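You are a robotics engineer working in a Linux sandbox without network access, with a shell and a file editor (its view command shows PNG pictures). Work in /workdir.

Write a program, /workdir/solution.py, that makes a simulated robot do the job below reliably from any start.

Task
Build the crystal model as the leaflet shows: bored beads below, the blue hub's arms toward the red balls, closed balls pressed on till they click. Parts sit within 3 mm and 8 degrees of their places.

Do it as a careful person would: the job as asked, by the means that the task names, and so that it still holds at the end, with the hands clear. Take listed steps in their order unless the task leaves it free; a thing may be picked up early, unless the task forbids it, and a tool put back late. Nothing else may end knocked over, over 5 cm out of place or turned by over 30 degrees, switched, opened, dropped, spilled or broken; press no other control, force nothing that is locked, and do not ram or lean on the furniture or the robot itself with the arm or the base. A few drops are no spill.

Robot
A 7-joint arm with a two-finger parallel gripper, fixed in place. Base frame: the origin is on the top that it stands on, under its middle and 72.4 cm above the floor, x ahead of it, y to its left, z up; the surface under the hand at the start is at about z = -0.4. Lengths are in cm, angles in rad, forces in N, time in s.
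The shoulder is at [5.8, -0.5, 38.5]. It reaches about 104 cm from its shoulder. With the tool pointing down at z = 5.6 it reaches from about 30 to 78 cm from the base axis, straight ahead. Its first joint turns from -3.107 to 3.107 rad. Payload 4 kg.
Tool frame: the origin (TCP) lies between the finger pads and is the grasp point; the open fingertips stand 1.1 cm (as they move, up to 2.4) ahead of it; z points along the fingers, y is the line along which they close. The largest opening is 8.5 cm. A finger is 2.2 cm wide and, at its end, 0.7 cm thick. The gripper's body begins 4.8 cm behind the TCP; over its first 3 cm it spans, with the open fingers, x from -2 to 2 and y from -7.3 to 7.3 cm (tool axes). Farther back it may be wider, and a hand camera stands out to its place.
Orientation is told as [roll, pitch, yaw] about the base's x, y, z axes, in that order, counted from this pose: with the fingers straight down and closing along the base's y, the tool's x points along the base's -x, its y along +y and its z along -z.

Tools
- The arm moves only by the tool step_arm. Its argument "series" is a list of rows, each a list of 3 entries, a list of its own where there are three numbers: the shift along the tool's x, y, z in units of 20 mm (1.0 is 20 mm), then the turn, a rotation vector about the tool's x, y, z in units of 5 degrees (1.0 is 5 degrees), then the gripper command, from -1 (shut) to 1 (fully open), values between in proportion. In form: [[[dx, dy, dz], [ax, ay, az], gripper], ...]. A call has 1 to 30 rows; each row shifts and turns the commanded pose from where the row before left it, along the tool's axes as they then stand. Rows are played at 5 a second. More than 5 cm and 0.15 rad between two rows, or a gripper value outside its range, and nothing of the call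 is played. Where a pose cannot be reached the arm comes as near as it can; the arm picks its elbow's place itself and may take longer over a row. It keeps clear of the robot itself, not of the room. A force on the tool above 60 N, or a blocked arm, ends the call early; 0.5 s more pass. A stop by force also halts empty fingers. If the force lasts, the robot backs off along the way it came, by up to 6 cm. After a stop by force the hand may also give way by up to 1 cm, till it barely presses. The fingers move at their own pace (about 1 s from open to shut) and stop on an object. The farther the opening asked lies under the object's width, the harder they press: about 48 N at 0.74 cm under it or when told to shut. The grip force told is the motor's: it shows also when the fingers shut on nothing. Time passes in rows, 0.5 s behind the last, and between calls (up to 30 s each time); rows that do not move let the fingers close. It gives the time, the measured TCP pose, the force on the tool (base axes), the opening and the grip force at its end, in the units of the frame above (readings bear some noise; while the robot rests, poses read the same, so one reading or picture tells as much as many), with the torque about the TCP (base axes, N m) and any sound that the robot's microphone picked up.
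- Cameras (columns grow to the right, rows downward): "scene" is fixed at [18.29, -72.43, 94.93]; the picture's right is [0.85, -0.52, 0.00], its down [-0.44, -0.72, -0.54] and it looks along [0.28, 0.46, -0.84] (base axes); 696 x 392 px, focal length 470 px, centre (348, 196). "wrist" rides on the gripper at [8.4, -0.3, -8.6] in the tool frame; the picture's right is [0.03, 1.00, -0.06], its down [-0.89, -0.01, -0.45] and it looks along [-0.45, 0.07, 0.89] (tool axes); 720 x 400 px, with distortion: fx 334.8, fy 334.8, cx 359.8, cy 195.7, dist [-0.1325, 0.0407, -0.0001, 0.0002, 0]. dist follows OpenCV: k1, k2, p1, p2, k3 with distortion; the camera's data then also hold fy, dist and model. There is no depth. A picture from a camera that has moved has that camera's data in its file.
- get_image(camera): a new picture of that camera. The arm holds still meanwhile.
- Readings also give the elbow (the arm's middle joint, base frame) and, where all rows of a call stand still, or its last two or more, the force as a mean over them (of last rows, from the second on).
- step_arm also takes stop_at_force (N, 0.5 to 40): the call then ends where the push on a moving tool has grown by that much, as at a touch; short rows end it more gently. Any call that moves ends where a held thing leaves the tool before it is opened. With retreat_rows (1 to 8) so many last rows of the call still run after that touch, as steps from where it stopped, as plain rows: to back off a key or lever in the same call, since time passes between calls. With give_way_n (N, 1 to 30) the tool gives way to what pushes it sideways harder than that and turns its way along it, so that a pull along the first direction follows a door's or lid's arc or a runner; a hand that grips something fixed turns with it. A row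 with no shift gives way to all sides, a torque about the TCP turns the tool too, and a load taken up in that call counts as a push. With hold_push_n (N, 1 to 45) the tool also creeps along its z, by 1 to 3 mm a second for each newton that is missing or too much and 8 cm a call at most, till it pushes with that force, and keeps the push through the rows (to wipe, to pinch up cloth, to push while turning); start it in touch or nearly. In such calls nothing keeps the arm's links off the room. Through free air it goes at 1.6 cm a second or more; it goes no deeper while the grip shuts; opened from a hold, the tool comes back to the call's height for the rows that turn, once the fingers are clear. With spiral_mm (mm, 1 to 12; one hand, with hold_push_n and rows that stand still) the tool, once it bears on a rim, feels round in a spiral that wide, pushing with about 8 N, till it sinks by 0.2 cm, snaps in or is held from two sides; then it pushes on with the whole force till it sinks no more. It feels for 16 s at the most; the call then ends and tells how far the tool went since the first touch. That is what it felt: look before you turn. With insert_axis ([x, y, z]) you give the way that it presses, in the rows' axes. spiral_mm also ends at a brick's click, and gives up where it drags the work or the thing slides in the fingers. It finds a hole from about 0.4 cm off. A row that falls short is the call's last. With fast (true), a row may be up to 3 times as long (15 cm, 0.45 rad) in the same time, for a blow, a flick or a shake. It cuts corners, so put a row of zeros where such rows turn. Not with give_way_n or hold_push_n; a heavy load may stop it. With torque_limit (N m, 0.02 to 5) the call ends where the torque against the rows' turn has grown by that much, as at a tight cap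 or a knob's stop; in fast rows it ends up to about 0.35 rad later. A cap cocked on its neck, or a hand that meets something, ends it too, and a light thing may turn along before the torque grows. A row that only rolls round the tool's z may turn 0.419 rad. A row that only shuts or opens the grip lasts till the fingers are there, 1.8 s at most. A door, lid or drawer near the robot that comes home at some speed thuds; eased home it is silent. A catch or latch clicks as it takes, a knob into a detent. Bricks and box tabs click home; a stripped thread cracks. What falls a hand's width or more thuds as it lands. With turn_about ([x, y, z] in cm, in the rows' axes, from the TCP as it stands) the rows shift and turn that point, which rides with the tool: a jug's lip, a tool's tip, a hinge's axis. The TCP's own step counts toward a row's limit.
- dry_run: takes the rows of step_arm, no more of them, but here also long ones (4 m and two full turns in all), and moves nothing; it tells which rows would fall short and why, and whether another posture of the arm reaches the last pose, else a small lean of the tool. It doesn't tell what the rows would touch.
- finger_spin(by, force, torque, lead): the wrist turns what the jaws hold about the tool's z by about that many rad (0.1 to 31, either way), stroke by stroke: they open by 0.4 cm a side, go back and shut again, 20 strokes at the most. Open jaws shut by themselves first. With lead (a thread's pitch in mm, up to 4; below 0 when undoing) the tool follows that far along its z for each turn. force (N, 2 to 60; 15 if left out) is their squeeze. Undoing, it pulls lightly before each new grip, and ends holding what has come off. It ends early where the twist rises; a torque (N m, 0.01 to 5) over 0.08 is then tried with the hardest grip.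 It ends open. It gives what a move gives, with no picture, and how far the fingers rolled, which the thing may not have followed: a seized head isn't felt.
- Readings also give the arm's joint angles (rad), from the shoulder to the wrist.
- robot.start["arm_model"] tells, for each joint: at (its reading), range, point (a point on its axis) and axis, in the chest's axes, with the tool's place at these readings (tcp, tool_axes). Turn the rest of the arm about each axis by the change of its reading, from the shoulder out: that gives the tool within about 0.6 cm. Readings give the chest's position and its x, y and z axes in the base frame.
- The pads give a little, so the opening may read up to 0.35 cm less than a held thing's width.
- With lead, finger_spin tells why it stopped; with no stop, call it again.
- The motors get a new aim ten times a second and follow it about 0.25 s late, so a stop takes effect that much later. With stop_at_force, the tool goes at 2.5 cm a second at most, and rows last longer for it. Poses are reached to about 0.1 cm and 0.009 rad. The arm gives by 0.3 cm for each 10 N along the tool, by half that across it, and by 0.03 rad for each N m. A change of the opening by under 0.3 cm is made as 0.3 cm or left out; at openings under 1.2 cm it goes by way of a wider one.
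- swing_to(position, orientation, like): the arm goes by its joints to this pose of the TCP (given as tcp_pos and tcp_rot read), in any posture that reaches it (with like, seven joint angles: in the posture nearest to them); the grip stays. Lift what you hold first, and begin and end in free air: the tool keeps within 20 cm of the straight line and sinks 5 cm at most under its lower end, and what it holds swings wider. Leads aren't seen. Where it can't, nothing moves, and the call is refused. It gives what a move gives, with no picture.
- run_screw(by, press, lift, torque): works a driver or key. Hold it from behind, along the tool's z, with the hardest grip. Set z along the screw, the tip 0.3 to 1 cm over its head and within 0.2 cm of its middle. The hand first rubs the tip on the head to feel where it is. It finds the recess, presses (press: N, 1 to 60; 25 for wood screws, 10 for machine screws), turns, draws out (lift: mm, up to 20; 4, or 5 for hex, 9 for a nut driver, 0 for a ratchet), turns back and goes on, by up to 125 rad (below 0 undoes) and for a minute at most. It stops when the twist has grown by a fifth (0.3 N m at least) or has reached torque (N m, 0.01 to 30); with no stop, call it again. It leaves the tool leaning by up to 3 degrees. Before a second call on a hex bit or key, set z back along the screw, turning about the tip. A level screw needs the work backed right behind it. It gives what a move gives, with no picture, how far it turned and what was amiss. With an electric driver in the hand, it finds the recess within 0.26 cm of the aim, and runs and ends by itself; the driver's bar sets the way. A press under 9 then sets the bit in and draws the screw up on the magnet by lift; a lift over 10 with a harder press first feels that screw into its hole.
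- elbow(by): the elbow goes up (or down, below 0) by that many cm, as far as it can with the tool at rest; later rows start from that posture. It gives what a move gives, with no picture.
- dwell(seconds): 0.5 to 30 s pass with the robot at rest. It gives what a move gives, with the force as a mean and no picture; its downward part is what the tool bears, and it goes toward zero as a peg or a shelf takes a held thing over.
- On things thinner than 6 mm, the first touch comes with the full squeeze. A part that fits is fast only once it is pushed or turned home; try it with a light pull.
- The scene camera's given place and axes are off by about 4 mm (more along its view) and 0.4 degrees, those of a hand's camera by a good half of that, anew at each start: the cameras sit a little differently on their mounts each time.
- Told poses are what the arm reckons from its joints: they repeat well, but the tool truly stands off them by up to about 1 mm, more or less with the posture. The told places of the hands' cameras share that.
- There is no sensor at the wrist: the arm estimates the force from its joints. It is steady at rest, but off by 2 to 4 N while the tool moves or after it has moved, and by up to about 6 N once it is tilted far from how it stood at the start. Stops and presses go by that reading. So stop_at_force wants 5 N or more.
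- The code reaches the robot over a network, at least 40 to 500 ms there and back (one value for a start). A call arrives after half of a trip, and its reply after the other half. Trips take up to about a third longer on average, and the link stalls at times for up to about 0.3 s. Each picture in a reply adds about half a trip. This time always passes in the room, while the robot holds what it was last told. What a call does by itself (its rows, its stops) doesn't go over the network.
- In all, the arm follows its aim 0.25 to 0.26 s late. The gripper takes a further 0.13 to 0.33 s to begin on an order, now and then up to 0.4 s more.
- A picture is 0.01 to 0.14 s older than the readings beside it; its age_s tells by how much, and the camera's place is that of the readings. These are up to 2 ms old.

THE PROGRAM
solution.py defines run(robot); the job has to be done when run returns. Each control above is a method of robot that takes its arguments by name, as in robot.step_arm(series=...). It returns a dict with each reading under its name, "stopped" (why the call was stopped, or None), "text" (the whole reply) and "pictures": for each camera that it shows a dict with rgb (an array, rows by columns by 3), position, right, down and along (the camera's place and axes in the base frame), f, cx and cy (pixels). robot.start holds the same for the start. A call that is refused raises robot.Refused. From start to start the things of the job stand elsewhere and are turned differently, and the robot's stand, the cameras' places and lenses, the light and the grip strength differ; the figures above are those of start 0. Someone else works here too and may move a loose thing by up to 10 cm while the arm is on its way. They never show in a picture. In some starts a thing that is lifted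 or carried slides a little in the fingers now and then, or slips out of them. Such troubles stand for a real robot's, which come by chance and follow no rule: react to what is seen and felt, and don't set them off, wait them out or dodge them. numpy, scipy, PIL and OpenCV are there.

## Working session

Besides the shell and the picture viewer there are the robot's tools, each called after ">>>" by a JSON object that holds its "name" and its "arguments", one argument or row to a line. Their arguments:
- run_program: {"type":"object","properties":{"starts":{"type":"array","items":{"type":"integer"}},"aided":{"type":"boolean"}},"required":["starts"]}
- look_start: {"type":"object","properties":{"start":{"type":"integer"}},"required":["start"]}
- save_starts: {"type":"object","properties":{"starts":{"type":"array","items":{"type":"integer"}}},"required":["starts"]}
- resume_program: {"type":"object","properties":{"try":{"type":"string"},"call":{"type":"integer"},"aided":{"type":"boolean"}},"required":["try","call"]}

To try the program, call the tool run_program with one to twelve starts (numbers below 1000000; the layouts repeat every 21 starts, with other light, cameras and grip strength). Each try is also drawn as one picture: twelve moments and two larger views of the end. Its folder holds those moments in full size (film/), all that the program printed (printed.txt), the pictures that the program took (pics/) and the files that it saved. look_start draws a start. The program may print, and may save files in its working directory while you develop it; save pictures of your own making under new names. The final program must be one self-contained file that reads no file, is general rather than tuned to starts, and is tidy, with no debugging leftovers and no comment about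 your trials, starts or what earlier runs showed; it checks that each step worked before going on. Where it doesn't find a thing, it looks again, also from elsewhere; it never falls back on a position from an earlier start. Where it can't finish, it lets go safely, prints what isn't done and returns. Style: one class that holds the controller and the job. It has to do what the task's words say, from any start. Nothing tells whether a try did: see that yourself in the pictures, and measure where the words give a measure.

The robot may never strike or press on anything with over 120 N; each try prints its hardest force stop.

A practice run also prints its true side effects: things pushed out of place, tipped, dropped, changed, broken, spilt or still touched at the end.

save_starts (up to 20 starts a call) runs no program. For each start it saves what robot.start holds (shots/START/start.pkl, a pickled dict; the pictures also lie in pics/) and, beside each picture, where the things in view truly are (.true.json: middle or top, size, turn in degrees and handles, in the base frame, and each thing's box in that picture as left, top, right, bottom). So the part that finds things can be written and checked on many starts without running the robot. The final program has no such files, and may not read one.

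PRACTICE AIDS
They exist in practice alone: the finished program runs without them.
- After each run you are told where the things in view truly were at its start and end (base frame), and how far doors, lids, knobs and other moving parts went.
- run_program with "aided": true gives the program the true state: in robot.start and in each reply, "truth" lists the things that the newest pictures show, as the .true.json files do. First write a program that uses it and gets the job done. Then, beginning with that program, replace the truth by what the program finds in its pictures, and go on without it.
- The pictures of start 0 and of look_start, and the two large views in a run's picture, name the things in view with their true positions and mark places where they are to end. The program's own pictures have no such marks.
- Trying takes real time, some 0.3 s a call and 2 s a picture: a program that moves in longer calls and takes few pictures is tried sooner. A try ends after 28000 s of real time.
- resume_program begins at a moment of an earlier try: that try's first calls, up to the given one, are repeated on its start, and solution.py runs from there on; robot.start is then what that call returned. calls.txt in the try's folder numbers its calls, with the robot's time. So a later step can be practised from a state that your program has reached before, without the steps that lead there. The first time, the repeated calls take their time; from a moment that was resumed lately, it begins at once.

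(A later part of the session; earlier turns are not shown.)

```bash
cd /workdir && ls && wc -l src/*.py dev.py && cat build.sh && cat src/a_head.py src/b_vision.py
```

```text
__pycache__
build.sh
cam.py
core.py
data
dev.py
ds.py
exp.py
hand.py
mont.py
pics
runs
shots
sm.sh
solution.py
src
start0
t1.py
t2.py
t3.py
t4.py
t5.py
tab.py
tab2.py
ts.py
tv.py
tv2.py
v
  120 src/a_head.py
  230 src/b_vision.py
  307 src/c_find.py
  178 src/d_arm.py
  549 src/e_builder.py
   74 dev.py
 1458 total
cat /workdir/src/*.py > /workdir/core.py
"""Builds the perovskite cell: threads the beads and the hub, then clicks the closed balls on.

Lengths are in cm and angles in rad. Heights of things count from the table top.
"""
from itertools import combinations, islice, product
from types import SimpleNamespace as Record

import cv2
import numpy as np
from numpy.linalg import norm
from scipy.optimize import least_squares
from scipy.spatial.transform import Rotation

UP, LEVEL = np.array([0.0, 0.0, 1.0]), np.array([1.0, 1.0, 0.0])

# The kit.
RADIUS = {"red": 1.5, "green": 1.7, "blue": 1.25}
FLAT = 0.12
HUB_HALF, HUB_ARM, SLEEVE_RADIUS, ARM_RADIUS = 3.58, 3.32, 0.6, 0.35
PLATE_HALF, PLATE_TOP, ROD_RADIUS = 8.5, 1.8, 0.3
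CENTRE = (0, 0)
CORNERS = [(5, 5), (-5, 5), (-5, -5), (5, -5)]
SIDES = [(5, 0), (0, 5), (-5, 0), (0, -5)]
LOW, MIDDLE, HIGH = 4.4, 9.4, 14.4
TIP = {rod: MIDDLE if rod in SIDES else HIGH for rod in [CENTRE] + CORNERS + SIDES}
BOARD_HALF, BOARD_TOP = (12.5, 7.5), 1.2
PEGS = list(product((-9, -3, 3, 9), (-3.6, 3.6)))
LEAFLET_WIDTH, LEAFLET_LENGTH, LEAFLET_SLOPE = 42.0, 30.0, 1.08

# The leaflet's steps: colour, kind, rods, final height of the part's middle.
STEPS = [
    ("red", "bead", [CENTRE], LOW),
    ("green", "bead", CORNERS, LOW),
    ("blue", "hub", [CENTRE], MIDDLE),
    ("red", "ball", SIDES, MIDDLE),
    ("red", "ball", [CENTRE], HIGH),
    ("green", "ball", CORNERS, HIGH),
]

# The robot.
TOOL_DOWN = np.diag([-1.0, 1.0, -1.0])
SHOULDER = np.array([6.0, 0.0, 38.5])
UPPER_ARM, FOREARM, HAND_LENGTH, FULL_GAP = 42.1, 31.4, 31.0, 8.5
ROW_SHIFT, ROW_TURN = 4.0, 0.135

# Grasps: how far ahead of the TCP a part sits, how high on the hub's sleeve, how much wider the fingers open.
GRIP_DEPTH, SLEEVE_GRIP, OPENING, RELEASE = 1.15, 2.75, 1.4, 0.8


# ---------------------------------------------------------------- geometry

def unit(v):
    v = np.asarray(v, float)
    return v / np.maximum(norm(v, axis=-1, keepdims=True), 1e-12)


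def wrap(a, period=2 * np.pi):
    return (a + period / 2) % period - period / 2


def angle(a, b):
    return np.arccos(np.clip(np.sum(unit(a) * unit(b), axis=-1), -1, 1))


def heading(a):
    """The level unit vector at this angle from the base's x."""
    return np.stack([np.cos(a), np.sin(a), np.zeros(np.shape(a))], axis=-1)


def bearing(v):
    return np.arctan2(v[..., 1], v[..., 0])


def turn(vector):
    return Rotation.from_rotvec(vector).as_matrix()


def turn_vector(matrix):
    return Rotation.from_matrix(matrix).as_rotvec()


def shortest_turn(a, b):
    """The rotation vector that takes direction a to direction b."""
    return unit(np.cross(a, b)) * angle(a, b)[..., None]


def across(axis):
    """Two unit vectors square to the axis and to each other."""
    first = unit(np.cross(axis, [0.3137, 0.9492, 0.0251]))
    return first, np.cross(axis, first)


def circle(axis, count):
    """Unit vectors evenly round an axis, or round each of several."""
    first, second = across(axis)
    a = np.arange(count)[:, None] * 2 * np.pi / count
    return np.cos(a) * first[..., None, :] + np.sin(a) * second[..., None, :]


def globe(count):
    """Unit vectors spread evenly over all directions."""
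    k = np.arange(count) + 0.5
    z = 1 - 2 * k / count
    return heading(k * np.pi * (3 - 5 ** 0.5)) * np.sqrt(1 - z * z)[:, None] + z[:, None] * UP


def climb(score, start, steps, halvings=5):
    """Pattern search for the highest score; score takes a stack of parameter rows."""
    best, steps = np.array(start, float), np.array(steps, float)
    moves = np.array([m for m in product((0, -1, 1), repeat=len(best)) if np.abs(m).sum() <= 2])
    for _ in range(60):
        scores = score(best + moves * steps)
        k = int(np.argmax(scores))
        best = best + moves[k] * steps
        if k == 0:
            steps, halvings = steps / 2, halvings - 1
            if halvings < 0:
                break
    return best, float(scores[k])


# ---------------------------------------------------------------- pictures

def white_gains(rgb):
    """Channel gains that make the bright, pale parts of a picture grey."""
    pixels = rgb[::3, ::3].reshape(-1, 3).astype(float) + 1
    top = pixels.max(axis=1)
    pale = pixels[(pixels.min(axis=1) > 0.62 * top) & (top < 252)]
    if len(pale) < 100:
        return np.ones(3)
    white = np.median(pale[pale.sum(axis=1) >= np.percentile(pale.sum(axis=1), 60)], axis=0)
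    return white.mean() / white


def make_view(picture, gains):
    """A picture with its camera and with a mask for each colour of the kit."""
    rgb = (np.asarray(picture["rgb"]) * gains).astype(np.float32)
    level = np.log(cv2.GaussianBlur(rgb, (0, 0), 0.8) + 6)
    red, blue = level[..., 0] - level[..., 1], level[..., 2] - level[..., 1]
    masks = {
        "green": (red < -0.3) & (blue < -0.03),
        "red": (red > 0.62) & (red - blue > 0.35),
        "blue": (blue > 0.3) & (blue - red > 0.55),
        "wood": (red > 0.06) & (red < 0.62) & (red - blue > 0.36) & (blue < -0.08),
    }
    axes = Rotation.from_matrix([picture["right"], picture["down"], picture["along"]]).as_matrix()
    position = np.array(picture["position"], float)
    matrix = np.array([[picture["f"], 0, picture["cx"]],
                       [0, picture.get("fy", picture["f"]), picture["cy"]], [0, 0, 1]], float)
    return Record(rgb=rgb, grey=np.sqrt(rgb @ np.float32([0.3, 0.55, 0.15]) + 5),
                  masks={name: mask.astype(np.float32) for name, mask in masks.items()},
                  free=np.ones(rgb.shape[:2], np.float32), f=matrix[0, 0], matrix=matrix,
                  dist=np.array(picture.get("dist", np.zeros(5)), float),
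                  told=(position, axes), position=position, axes=axes, swell=-0.2)


def correct_mount(view, error):
    """Moves the view's camera from its told pose by an error as calibrate gives it."""
    position, axes = view.told
    view.position, view.axes, view.swell = position + error[:3] @ axes, turn(error[3:6]) @ axes, error[6]


def project(view, points):
    q = (np.asarray(points, float) - view.position) @ view.axes.T
    depth = np.maximum(q[..., 2], 1e-3)
    x, y = np.clip(q[..., 0] / depth, -4, 4), np.clip(q[..., 1] / depth, -4, 4)
    k1, k2, p1, p2, k3 = view.dist
    r2 = np.minimum(x * x + y * y, 4)
    scale = 1 + r2 * (k1 + r2 * (k2 + r2 * k3))
    u = x * scale + 2 * p1 * x * y + p2 * (r2 + 2 * x * x)
    v = y * scale + 2 * p2 * x * y + p1 * (r2 + 2 * y * y)
    return np.stack([u, v], axis=-1) * np.diag(view.matrix)[:2] + view.matrix[:2, 2]


def rays(view, pixels):
    pixels = np.asarray(pixels, float)
    flat = cv2.undistortPointsIter(pixels.reshape(-1, 1, 2), view.matrix, view.dist,
                                   None, None, (3, 30, 1e-8)).reshape(-1, 2)
    return unit(np.c_[flat, np.ones(len(flat))] @ view.axes).reshape(*pixels.shape[:-1], 3)


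def at_height(view, ray, z):
    """Where rays from the camera come down to a height."""
    return view.position + ray * ((z - view.position[2]) / np.minimum(ray[..., 2:], -1e-3))


def sample(image, pixels, border=cv2.BORDER_CONSTANT):
    grid = np.asarray(pixels, np.float32)
    flat = grid.reshape(-1, 2)
    rows = np.resize(flat, (-(-len(flat) // 256), 256, 2))
    values = cv2.remap(image, rows, None, cv2.INTER_LINEAR, borderMode=border)
    return values.reshape(-1, *image.shape[2:])[:len(flat)].reshape(grid.shape[:-1] + image.shape[2:])


def in_sight(view, points):
    """Whether points fall inside the picture and beside the hand."""
    return sample(view.free, project(view, points)) > 0.99


def meet(origins, directions):
    """The point nearest to several lines."""
    squares = np.eye(3) - directions[..., :, None] * directions[..., None, :]
    return np.linalg.solve(squares.sum(axis=0) + 1e-9 * np.eye(3),
                           (squares @ origins[..., None]).sum(axis=0))[..., 0]


def fit_circle(points, tolerance):
    """Middle, radius and inlier count of the circle that passes most of the points."""
    if len(points) < 16:
        return np.zeros(2), 0.0, 0
    rows, squares = np.c_[2 * points, np.ones(len(points))], np.sum(points ** 2, axis=1)
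    picks = np.random.default_rng(0).integers(len(points), size=(80, 3))
    trials = np.linalg.solve(rows[picks] + 1e-7 * np.eye(3), squares[picks][..., None])[..., 0]

    def misses(c):
        radius = np.sqrt(np.abs(c[..., 2] + np.sum(c[..., :2] ** 2, axis=-1)))
        return np.abs(norm(points - c[..., None, :2], axis=-1) - radius[..., None]), radius

    best = trials[np.argmin(np.minimum(misses(trials)[0], tolerance).sum(axis=1))]
    for _ in range(4):
        weight = np.clip(1 - (misses(best)[0] / (1.5 * tolerance)) ** 2, 1e-4, 1)
        best = np.linalg.lstsq(rows * weight[:, None], squares * weight, rcond=None)[0]
    miss, radius = misses(best)
    return best[:2], float(radius), int(np.sum(miss < tolerance))


def mask_circle(view, colour, pixels, radii, spokes, size):
    """The circle on which the spokes leave the colour's mask."""
    inside = sample(view.masks[colour], pixels) > 0.5
    leaves = inside[:, :-1] & ~inside[:, 1:] & (sample(view.free, pixels[:, 1:]) > 0.99)
    edges, valid = radii[::-1][np.argmax(leaves[:, ::-1], axis=1)], leaves.any(axis=1)
    return fit_circle((spokes * edges[:, None])[valid], 0.9 + 0.02 * size)


def contrast_circle(view, colour, pixels, radii, spokes, size):
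    """The nearby circle of highest contrast; the sheen on a ball's rim hides its colour there."""
    colours, inside = sample(view.rgb, pixels), sample(view.masks[colour], pixels)
    contrast = np.log1p(norm(np.roll(colours, 4, axis=1) - np.roll(colours, -4, axis=1), axis=2) / 15)
    contrast *= np.roll(sample(view.free, pixels) * (1 - 0.7 * inside), -8, axis=1)
    contrast *= inside[:, radii < 0.85 * size].max(axis=1, keepdims=True)
    steps = np.linspace(-1, 1, 13) * 0.16 * size
    trials = np.array(list(product(steps, steps, steps[3:] + size)))
    along = trials[:, :2] @ spokes.T
    edges = along + np.sqrt(trials[:, 2:] ** 2 - np.sum(trials[:, :2] ** 2, axis=1, keepdims=True) + along ** 2)
    cells = np.clip(np.round((edges - radii[0]) / (radii[1] - radii[0])).astype(int), 4, len(radii) - 9)
    best = trials[np.argmax(contrast[np.arange(len(spokes)), cells].sum(axis=1))]
    return best[:2], best[2], len(spokes)


def edge_circle(view, colour, pixels, radii, spokes, size):
    """The circle through the steepest point of each spoke, to a fraction of a pixel."""
    inside, free = sample(view.masks[colour], pixels) > 0.5, sample(view.free, pixels) > 0.99
    light = cv2.GaussianBlur(sample(view.rgb, pixels) ** 2.2, (9, 1), 2.0)
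    slope = norm(np.gradient(light, axis=1), axis=2) * (np.abs(radii - size) < 2.3)
    peak = np.maximum(slope - 0.7 * slope.max(axis=1, keepdims=True), 0) + 1e-9
    valid = (inside[:, (radii > 0.75 * size - 2) & (radii < size)].any(axis=1)
             & ~inside[:, np.searchsorted(radii, size + 3.5)] & free[:, np.abs(radii - size) < 2.3].all(axis=1))
    return fit_circle((spokes * (peak @ radii / peak.sum(axis=1))[:, None])[valid], 0.45)


def fit_sphere(view, colour, ray, size):
    """Fits the outline of a ball, from a rough direction and a rough radius in pixels."""
    spokes = heading(np.arange(90) * 2 * np.pi / 90)[:, :2]
    for stage in (mask_circle, mask_circle, contrast_circle, edge_circle, edge_circle):
        if stage is contrast_circle and (size < 14 or colour == "blue"):
            continue
        plane, reach = np.array(across(ray)), max(5.0, 0.45 * size)
        radii = size + np.arange(-reach, reach, 0.25)
        pixels = project(view, view.position + ray * view.f + (spokes @ plane)[:, None] * radii[:, None])
        middle, size, hits = stage(view, colour, pixels, radii, spokes, size)
        if hits < 12 or not 3 < size < 150 or norm(middle) > 2 * size:
            return None
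        ray = unit(ray * view.f + middle @ plane)
    distance = RADIUS[colour] * np.hypot(view.f, size) / (size - view.swell)
    return Record(view=view, colour=colour, ray=ray, size=size, rim=hits / len(spokes),
                  distance=distance, centre=view.position + ray * distance)


def sphere_near(view, colour, centre):
    """The outline of a ball that is expected about here, or None."""
    offset = centre - view.position
    size = view.f * RADIUS[colour] / np.sqrt(max(offset @ offset - RADIUS[colour] ** 2, 1.0))
    found = fit_sphere(view, colour, unit(offset), size)
    if found and abs(found.size - size) < 0.15 * size + 0.5 and angle(found.ray, offset) * view.f < size:
        return found
    return None


def find_spheres(view, colour):
    """All round patches of a colour."""
    mask = cv2.morphologyEx(view.masks[colour].astype(np.uint8), cv2.MORPH_OPEN, np.ones((2, 2)))
    mask = cv2.morphologyEx(mask, cv2.MORPH_CLOSE, np.ones((9, 9) if colour == "blue" else (3, 3)))
    outlines = cv2.findContours(mask, cv2.RETR_EXTERNAL, cv2.CHAIN_APPROX_SIMPLE)[0]
    for outline in outlines:
        cv2.fillPoly(mask, [cv2.convexHull(outline) if colour == "blue" else outline], 1)
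    depth = cv2.distanceTransform(mask, cv2.DIST_L2, 5)
    found = []
    for _ in range(60):
        _, size, _, pixel = cv2.minMaxLoc(depth)
        if not 3 < size < 200:
            break
        cv2.circle(depth, pixel, int(1.3 * size + 1), 0, -1)
        ray = rays(view, pixel)
        ball = fit_sphere(view, colour, ray, size * (ray @ view.axes[2]) ** 0.7)
        if ball and ball.rim > 0.3 and all(angle(ball.ray, b.ray) * view.f > 0.5 * b.size for b in found):
            found.append(ball)
    return found


def group_sightings(sightings):
    """Gathers sightings from several views that agree on one ball."""
    groups = []
    for seen in sorted(sightings, key=lambda s: -s.size * s.rim):
        for group in groups:
            if group[0].colour != seen.colour or any(s.view is seen.view for s in group):
                continue
            both = group + [seen]
            centre = centre_of(both)
            if all(norm(np.cross(centre - s.view.position, s.ray)) < 0.7
                   and abs(norm(centre - s.view.position) / s.distance - 1) < 0.1 for s in both):
                group.append(seen)
                break
        else:
            groups.append([seen])
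    return groups


def centre_of(sightings):
    """The middle of a ball from its directions and, more weakly, its apparent sizes."""
    weights = [(np.eye(3) - 0.998 * np.outer(s.ray, s.ray)) * (s.rim / s.distance) ** 2 for s in sightings]
    return np.linalg.solve(sum(weights), sum(w @ s.centre for w, s in zip(weights, sightings)))


def calibrate(groups):
    """The hand camera's error (shift, turn, swell of outlines in pixels) that makes all views agree."""
    def misses(error):
        terms = [error / [0.25, 0.25, 0.25, 0.005, 0.005, 0.005, 0.3]]
        spin = turn(error[3:6])
        for group in groups:
            origins = np.array([s.view.told[0] + error[:3] @ s.view.told[1] for s in group])
            aims = np.array([s.view.axes @ s.ray @ spin @ s.view.told[1] for s in group])
            offsets = meet(origins, aims) - origins
            f, radius = group[0].view.f, RADIUS[group[0].colour]
            sizes = f * radius / np.sqrt(np.sum(offsets ** 2, axis=1) - radius ** 2)
            terms.append((unit(offsets) - aims).ravel() * f / 0.3)
            terms.append((sizes + error[6] - [s.size for s in group]) / 0.2)
        return np.concatenate(terms)

    return least_squares(misses, np.zeros(7), loss="soft_l1", x_scale=[1, 1, 1, 0.02, 0.02, 0.02, 1]).x
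```

```bash
cd /workdir && cat src/c_find.py
```

```text
# ---------------------------------------------------------------- finding the kit

DIRECTIONS = globe(2400)


def hole_evidence(seen):
    """For each direction from a ball's middle: how much it looks like a hole, and how well it shows."""
    view, radius = seen.view, RADIUS[seen.colour]
    front = DIRECTIONS @ seen.ray < -0.35
    aims = DIRECTIONS[front]
    mouth = (radius - 0.25) * aims[:, None] + 0.2 * circle(aims, 6)
    ring = unit(aims[:, None] * radius + 0.72 * circle(aims, 12))
    channel = np.ascontiguousarray(view.rgb[..., 0 if seen.colour == "red" else 1])
    pixels = project(view, seen.centre + radius * ring)
    shown = ring @ seen.ray < -0.25
    around = np.sort(np.where(shown, sample(channel, pixels), 999), axis=1)[:, :3].mean(axis=1)
    clear = np.mean((sample(view.masks[seen.colour], pixels) > 0.5) | ~shown, axis=1) > 0.8
    darkness, weight = np.zeros((2, len(DIRECTIONS)))
    darkness[front] = 1 - sample(channel, project(view, seen.centre + mouth)).mean(axis=1) / (around + 1)
    weight[front] = clear * (min(seen.size, 25) / 25 * (-aims @ seen.ray - 0.3)) ** 2
    return np.clip(darkness, 0, 1), weight


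def find_hole(darkness, weight):
    """The direction of the plainest hole in summed evidence, or None."""
    score = darkness / (weight + 0.01)
    best = int(np.argmax(score))
    if score[best] < 0.2:
        return None
    near = DIRECTIONS @ DIRECTIONS[best] > 0.95
    return unit(np.maximum(score[near] - 0.5 * score[best], 0) @ DIRECTIONS[near])


def pixel_size(view, points):
    return norm(points - view.position, axis=-1, keepdims=True) / view.f


def rod_contrast(view, starts, ends, radius, count):
    """How plainly the two long edges of rods show; one value for each rod."""
    points = starts[..., None, :] + (ends - starts)[..., None, :] * np.linspace(0, 1, count)[:, None]
    side = np.cross(unit(ends - starts)[..., None, :], unit(points - view.position))
    length, side, step = norm(side, axis=-1), unit(side), 0.9 * pixel_size(view, points)
    total = 0
    for edge in (-radius, radius):
        inner, outer = (project(view, points + side * (edge + s)) for s in (-step, step))
        jump = norm(sample(view.rgb, inner) - sample(view.rgb, outer), axis=-1)
        total = total + np.log1p(jump / 15) * (sample(view.free, inner) * sample(view.free, outer) > 0.99)
    return np.mean(total * length, axis=-1)


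def placed(poses, points):
    """Points of a thing that stands at each of the poses (x, y, z, yaw)."""
    poses = np.asarray(poses, float)
    return poses[..., None, :3] + np.asarray(points, float) @ np.swapaxes(turn(poses[..., 3:] * UP), -1, -2)


def rectangle(half_x, half_y, spots):
    """Points along the four sides of a rectangle, and their outward normals."""
    normals = np.repeat([[1, 0, 0], [0, 1, 0], [-1, 0, 0], [0, -1, 0]], len(spots), axis=0).astype(float)
    along = np.cross(UP, normals) * np.tile(spots, 4)[:, None]
    return (normals + along) * [half_x, half_y, 0], normals


def line_contrast(view, poses, width=0.2):
    """How plainly the white square on the base shows, point by point, and which points are in sight."""
    points, normals = rectangle(5, 5, np.r_[-0.8:-0.15:8j, 0.15:0.8:8j])
    pixels = [project(view, placed(poses, points + PLATE_TOP * UP + s * width * normals)) for s in (0, -1, 1)]
    middle, left, right = (sample(view.grey, p) for p in pixels)
    shown = sample(view.free, pixels[1]) * sample(view.free, pixels[2]) > 0.99
    shown &= sample(view.masks["red"], pixels[0]) + sample(view.masks["green"], pixels[0]) < 0.5
    ridge = middle - (left + right) / 2 - 0.3 * np.abs(left - right)
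    return np.log1p(np.maximum(ridge, 0)) * shown, shown


def slab_contrast(view, layer, poses, half, top, width):
    """How much a layer falls off across the outline of a slab."""
    points, normals = rectangle(*half, np.linspace(-0.92, 0.92, 14))
    foot = placed(poses, points)
    outward = placed(poses, points + normals) - foot
    side_shows = np.sum((view.position - foot) * outward, axis=-1, keepdims=True) > 0
    outline = foot + np.where(side_shows, 0, top) * UP
    inner, outer = (project(view, outline + s * width * outward) for s in (-1, 1))
    shown = sample(view.free, inner) * sample(view.free, outer) > 0.99
    return np.mean(np.log1p(np.maximum(sample(layer, inner) - sample(layer, outer), 0)) * shown, axis=-1)


def find_slabs(views, layers, z, top, half, count):
    """Rough poses of the best rectangles of this size in the layers, as seen from above."""
    cell, cells = 0.5, 360
    origin = np.mean([view.position for view in views], axis=0)[:2] - cell * cells / 2
    grid = np.dstack([*np.meshgrid(*[o + cell * np.arange(cells) for o in origin]),
                      np.full((cells, cells), z + top)])
    total, weight = np.zeros((2, cells, cells), np.float32)
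    for view, layer in zip(views, layers):
        pixels = project(view, grid)
        shown = sample(view.free, pixels)
        total += shown * sample(layer, pixels)
        weight += shown
    plan, found = total / (weight + 0.1), []
    inner, outer = (tuple(int((h + rim) / cell) * 2 + 1 for h in half) for rim in (-0.2, 1.6))
    for degrees in range(0, 90 if half[0] == half[1] else 180, 3):
        warp = cv2.getRotationMatrix2D((cells / 2, cells / 2), degrees, 1)
        turned = cv2.warpAffine(plan, warp, (cells, cells))
        core, whole = (cv2.boxFilter(turned, -1, size, normalize=False) for size in (inner, outer))
        score = core / np.prod(inner) - (whole - core) / (np.prod(outer) - np.prod(inner))
        for _ in range(count):
            _, value, _, spot = cv2.minMaxLoc(score)
            cv2.circle(score, spot, int(14 / cell), -1, -1)
            middle = origin + cell * cv2.invertAffineTransform(warp) @ [*spot, 1]
            found.append((value, np.r_[middle, z, np.radians(degrees)]))
    poses = []
    for value, pose in sorted(found, key=lambda f: -f[0]):
        if value > 0.25 and all(norm(pose[:2] - other[:2]) > 14 for other in poses):
            poses.append(pose)
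    return poses[:count]


def fit_board(views, pose):
    for width in (0.8, 0.25):
        def score(rows):
            poses = np.insert(rows, 2, pose[2], axis=1)
            return sum(slab_contrast(v, v.masks["wood"], poses, BOARD_HALF, BOARD_TOP, w)
                       for v in views for w in (width, width / 2))
        pose = np.insert(climb(score, pose[[0, 1, 3]], [width, width, width / 12], 2)[0], 2, pose[2])
    return pose


def find_boards(views, table):
    layers = [view.masks["wood"] for view in views]
    return [fit_board(views, pose) for pose in find_slabs(views, layers, table, BOARD_TOP, BOARD_HALF, 2)]


def fit_base(views, pose, built=()):
    """Refines the base's pose; also gives the share of its marks that show where they should."""
    feet = [(*rod, tip - 6.5) for rod, tip in TIP.items()]
    tips = [(*rod, tip - 0.4) for rod, tip in TIP.items()]
    balls = [(sphere_near(view, colour, placed(pose, [(*rod, z)])[0]), (*rod, z))
             for view in views for colour, rod, z in built if colour != "blue"]
    balls, height = [(seen, place) for seen, place in balls if seen and seen.rim > 0.45], pose[2]

    def outline(poses, width):
        return sum(slab_contrast(v, -v.grey, poses, (PLATE_HALF,) * 2, PLATE_TOP, width) for v in views)

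    def ball_misses(poses):
        return [norm(np.cross(placed(poses, [place])[..., 0, :] - seen.centre, seen.ray), axis=-1)
                for seen, place in balls]

    def detail(poses):
        lines = sum(line_contrast(v, poses)[0].mean(axis=-1) for v in views)
        rods = sum(rod_contrast(v, placed(poses, feet), placed(poses, tips), ROD_RADIUS, 16).mean(axis=-1)
                   for v in views)
        return (lines + 2 * rods + 0.3 * outline(poses, 0.12) - 0.5 * len(views) * (poses[:, 2] - height) ** 2
                - 0.08 * sum(np.log1p((m / 0.08) ** 2) for m in ball_misses(poses)))

    rough = pose
    for width in (0.8, 0.3):
        rough = climb(lambda p: outline(p, width) + outline(p, width / 2), rough,
                      [width / 2, width / 2, 0, width / 16], 2)[0]
    pose = max((climb(detail, start, [0.06, 0.06, 0.08, 0.008], 3) for start in (pose, rough)),
               key=lambda fit: fit[1])[0]
    lines, shown = np.concatenate([line_contrast(view, pose) for view in views], axis=1)
    hits = np.sum(lines > 0.4) + 8 * sum(m < 0.15 for m in ball_misses(pose))
    return pose, hits / max(shown.sum() + 8 * len(balls), 20)


def find_base(views, table):
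    layers = [(v.grey < 0.78 * np.percentile(v.grey[::4, ::4], 85)).astype(np.float32) for v in views]
    fits = [fit_base(views, pose) for pose in find_slabs(views, layers, table, PLATE_TOP, (PLATE_HALF,) * 2, 3)]
    pose, share = max(fits, key=lambda fit: fit[1], default=(None, 0))
    return pose if share > 0.2 else None


def find_leaflet(views, table):
    """The leaning leaflet, from print that several views share: (x, y, z, yaw) of its foot, half width."""
    sift, matcher = cv2.SIFT_create(900), cv2.BFMatcher()
    marks, points = [], [np.zeros((0, 3))]
    for view in views:
        keys, codes = sift.detectAndCompute(np.clip(view.grey ** 2, 0, 255).astype(np.uint8),
                                            view.free.astype(np.uint8))
        if len(keys) > 10:
            marks.append((view.position, rays(view, [k.pt for k in keys]), codes))
    for (here, aims, codes), (there, others, other_codes) in combinations(marks, 2):
        pairs = np.array([(m.queryIdx, m.trainIdx) for m, second in matcher.knnMatch(codes, other_codes, k=2)
                          if m.distance < 0.8 * second.distance]).reshape(-1, 2).astype(int)
        both = np.array([aims[pairs[:, 0]], others[pairs[:, 1]]])
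        spots = meet(np.array([here, there])[:, None], both)
        good = (norm(np.cross(spots - here, both[0]), axis=1) < 0.15) & (angle(*both) > 0.1)
        points.append(spots[good & (spots[:, 2] > table + 2) & (spots[:, 2] < table + 27)])
    points = np.concatenate(points)
    if len(points) < 20:
        return None
    points = points[np.unique(np.round(points / 0.7), axis=0, return_index=True)[1]]
    setback = (points[:, 2] - table) / np.tan(LEAFLET_SLOPE)
    best = (0, 0.0, 0.0)
    for yaw in np.radians(np.arange(360)):
        feet = np.sort(points @ heading(yaw + np.pi / 2) - setback)
        votes = np.searchsorted(feet, feet + 0.8) - np.arange(len(feet))
        best = max(best, (votes.max(), yaw, feet[np.argmax(votes)] + 0.4))
    votes, yaw, foot = best
    if votes < 20:
        return None
    along, back = heading(yaw), heading(yaw + np.pi / 2)
    spread = np.sort(points[np.abs(points @ back - setback - foot) < 0.5] @ along)
    ends = np.searchsorted(spread, spread + LEAFLET_WIDTH - 1)
    first = int(np.argmax(ends - np.arange(len(spread))))
    low, high = spread[first], spread[ends[first] - 1]
    middle = along * (low + high) / 2 + back * foot + table * UP
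    return np.r_[middle, yaw], LEAFLET_WIDTH - (high - low) / 2


def hub_match(view, centres, frames):
    """How well hubs at these poses fit a view. A frame's columns are two arms and the sleeve."""
    centres = np.broadcast_to(centres, (len(frames), 3))
    toward = unit(view.position - centres[0])
    skin = globe(200)
    skin = RADIUS["blue"] * skin[skin @ toward > 0.3]
    hidden, edges = np.zeros((len(frames), len(skin)), bool), 0
    for k, (radius, length) in enumerate([(ARM_RADIUS, HUB_ARM)] * 2 + [(SLEEVE_RADIUS, HUB_HALF)]):
        axis = frames[:, :, k]
        lean, along = (axis @ toward)[:, None], axis @ skin.T
        closing, slant = skin @ toward - along * lean, np.maximum(1 - lean ** 2, 1e-6)
        travel = np.maximum(-closing / slant, 0)
        miss = RADIUS["blue"] ** 2 - along ** 2 + 2 * travel * closing + travel ** 2 * slant
        hidden |= (miss < radius ** 2) & (np.abs(along + travel * lean) < length)
        for way in (axis, -axis):
            edges = edges + rod_contrast(view, centres + 1.5 * way, centres + (length - 0.1) * way, radius, 5)
    pixels = project(view, centres[:, None] + skin if np.ptp(centres, axis=0).any() else centres[0] + skin)
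    blue = (2 * sample(view.masks["blue"], pixels) - 1) * sample(view.free, pixels)
    return edges / 6 + 2 * np.mean(np.where(hidden, -blue, blue), axis=1)


def fit_hub(views, centre, upright=False):
    """The hub's frame that best fits the views, with its sleeve pointing up rather than down."""
    def score(frames):
        return sum(hub_match(view, centre, frames) for view in views)

    if upright:
        frames = turn(np.radians(np.arange(0, 90, 0.5))[:, None] * UP)
        return frames[np.argmax(score(frames))]
    axes = globe(600)[:300]
    frames = (turn(shortest_turn(UP, axes))[:, None]
              @ turn(np.radians(np.arange(0, 90, 9))[:, None] * UP)).reshape(-1, 3, 3)
    fits = []
    for frame in frames[np.argsort(-score(frames))[:8]]:
        change, value = climb(lambda rows: score(turn(rows) @ frame), np.zeros(3), [0.06] * 3, 3)
        fits.append((value, turn(change) @ frame))
    frame = max(fits, key=lambda fit: fit[0])[1]
    return frame if frame[2, 2] > 0 else frame * [1, -1, -1]



def table_height(groups):
    """From balls that lie on the table or, a step higher, on a board."""
    feet = np.array([centre_of(group)[2] - resting_height(group[0].colour) for group in groups])
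    levels = np.r_[feet, feet - BOARD_TOP]
    votes = np.sum(np.abs(levels - levels[:, None]) < 0.3, axis=1) - 0.3 * np.abs(levels)
    return float(np.median(levels[np.abs(levels - levels[np.argmax(votes)]) < 0.3]))


def spots_among(places, table):
    """A grid of spots on the table between these places, so not over its edge."""
    hull = cv2.convexHull(np.float32(places)[:, None, :2])
    grid = product(np.arange(-60, 90, 2.5), np.arange(-90, 90, 2.5))
    return np.array([(*spot, table) for spot in grid if cv2.pointPolygonTest(hull, spot, True) > 0])


def resting_height(colour):
    return HUB_HALF if colour == "blue" else RADIUS[colour] - FLAT


def grip_width(colour):
    return 2 * (SLEEVE_RADIUS if colour == "blue" else RADIUS[colour])


def new_part(colour, centre, frame=np.eye(3), doubts=0):
    """What is known of a part. Doubts count the times it did not go on a rod."""
    return Record(colour=colour, centre=centre, frame=frame, doubts=doubts, failures=0, hole=None,
                  examined=False, sightings=[], views=[], seen_from=None)


def miss(seen, point):
    """How far a sighting is from a point; its distance from the camera is less sure and counts less."""
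    offset = point - seen.centre
    return norm(offset - (1 - min(3 / seen.distance, 0.5)) * (offset @ seen.ray) * seen.ray)


def add_sighting(part, seen):
    """Adds a sighting to those of a part, or begins anew with it if the part has been shifted."""
    if len(part.sightings) > 1 and miss(seen, part.centre) > 0.12 + 0.006 * seen.distance / seen.rim:
        part.sightings, part.views, part.examined = [], [], False
    part.seen_from = seen.view.position
    if part.colour == "blue":
        part.views = sorted(part.views + [seen.view], key=lambda v: norm(v.position - part.centre))[:4]
    else:
        seen.darkness, seen.weight = hole_evidence(seen)
    del seen.view
    older = [s for s in part.sightings if angle(s.ray, seen.ray) > 0.1 or s.distance < 0.9 * seen.distance]
    part.sightings = sorted(older + [seen], key=lambda s: s.distance / s.rim)[:10]
    part.centre = centre_of(part.sightings)
    if part.colour != "blue":
        part.hole = find_hole(sum(s.darkness * s.weight for s in part.sightings),
                              sum(s.weight for s in part.sightings))


def well_seen(part):
    return any(angle(a.ray, b.ray) > 0.35 for a, b in combinations(part.sightings, 2))
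```

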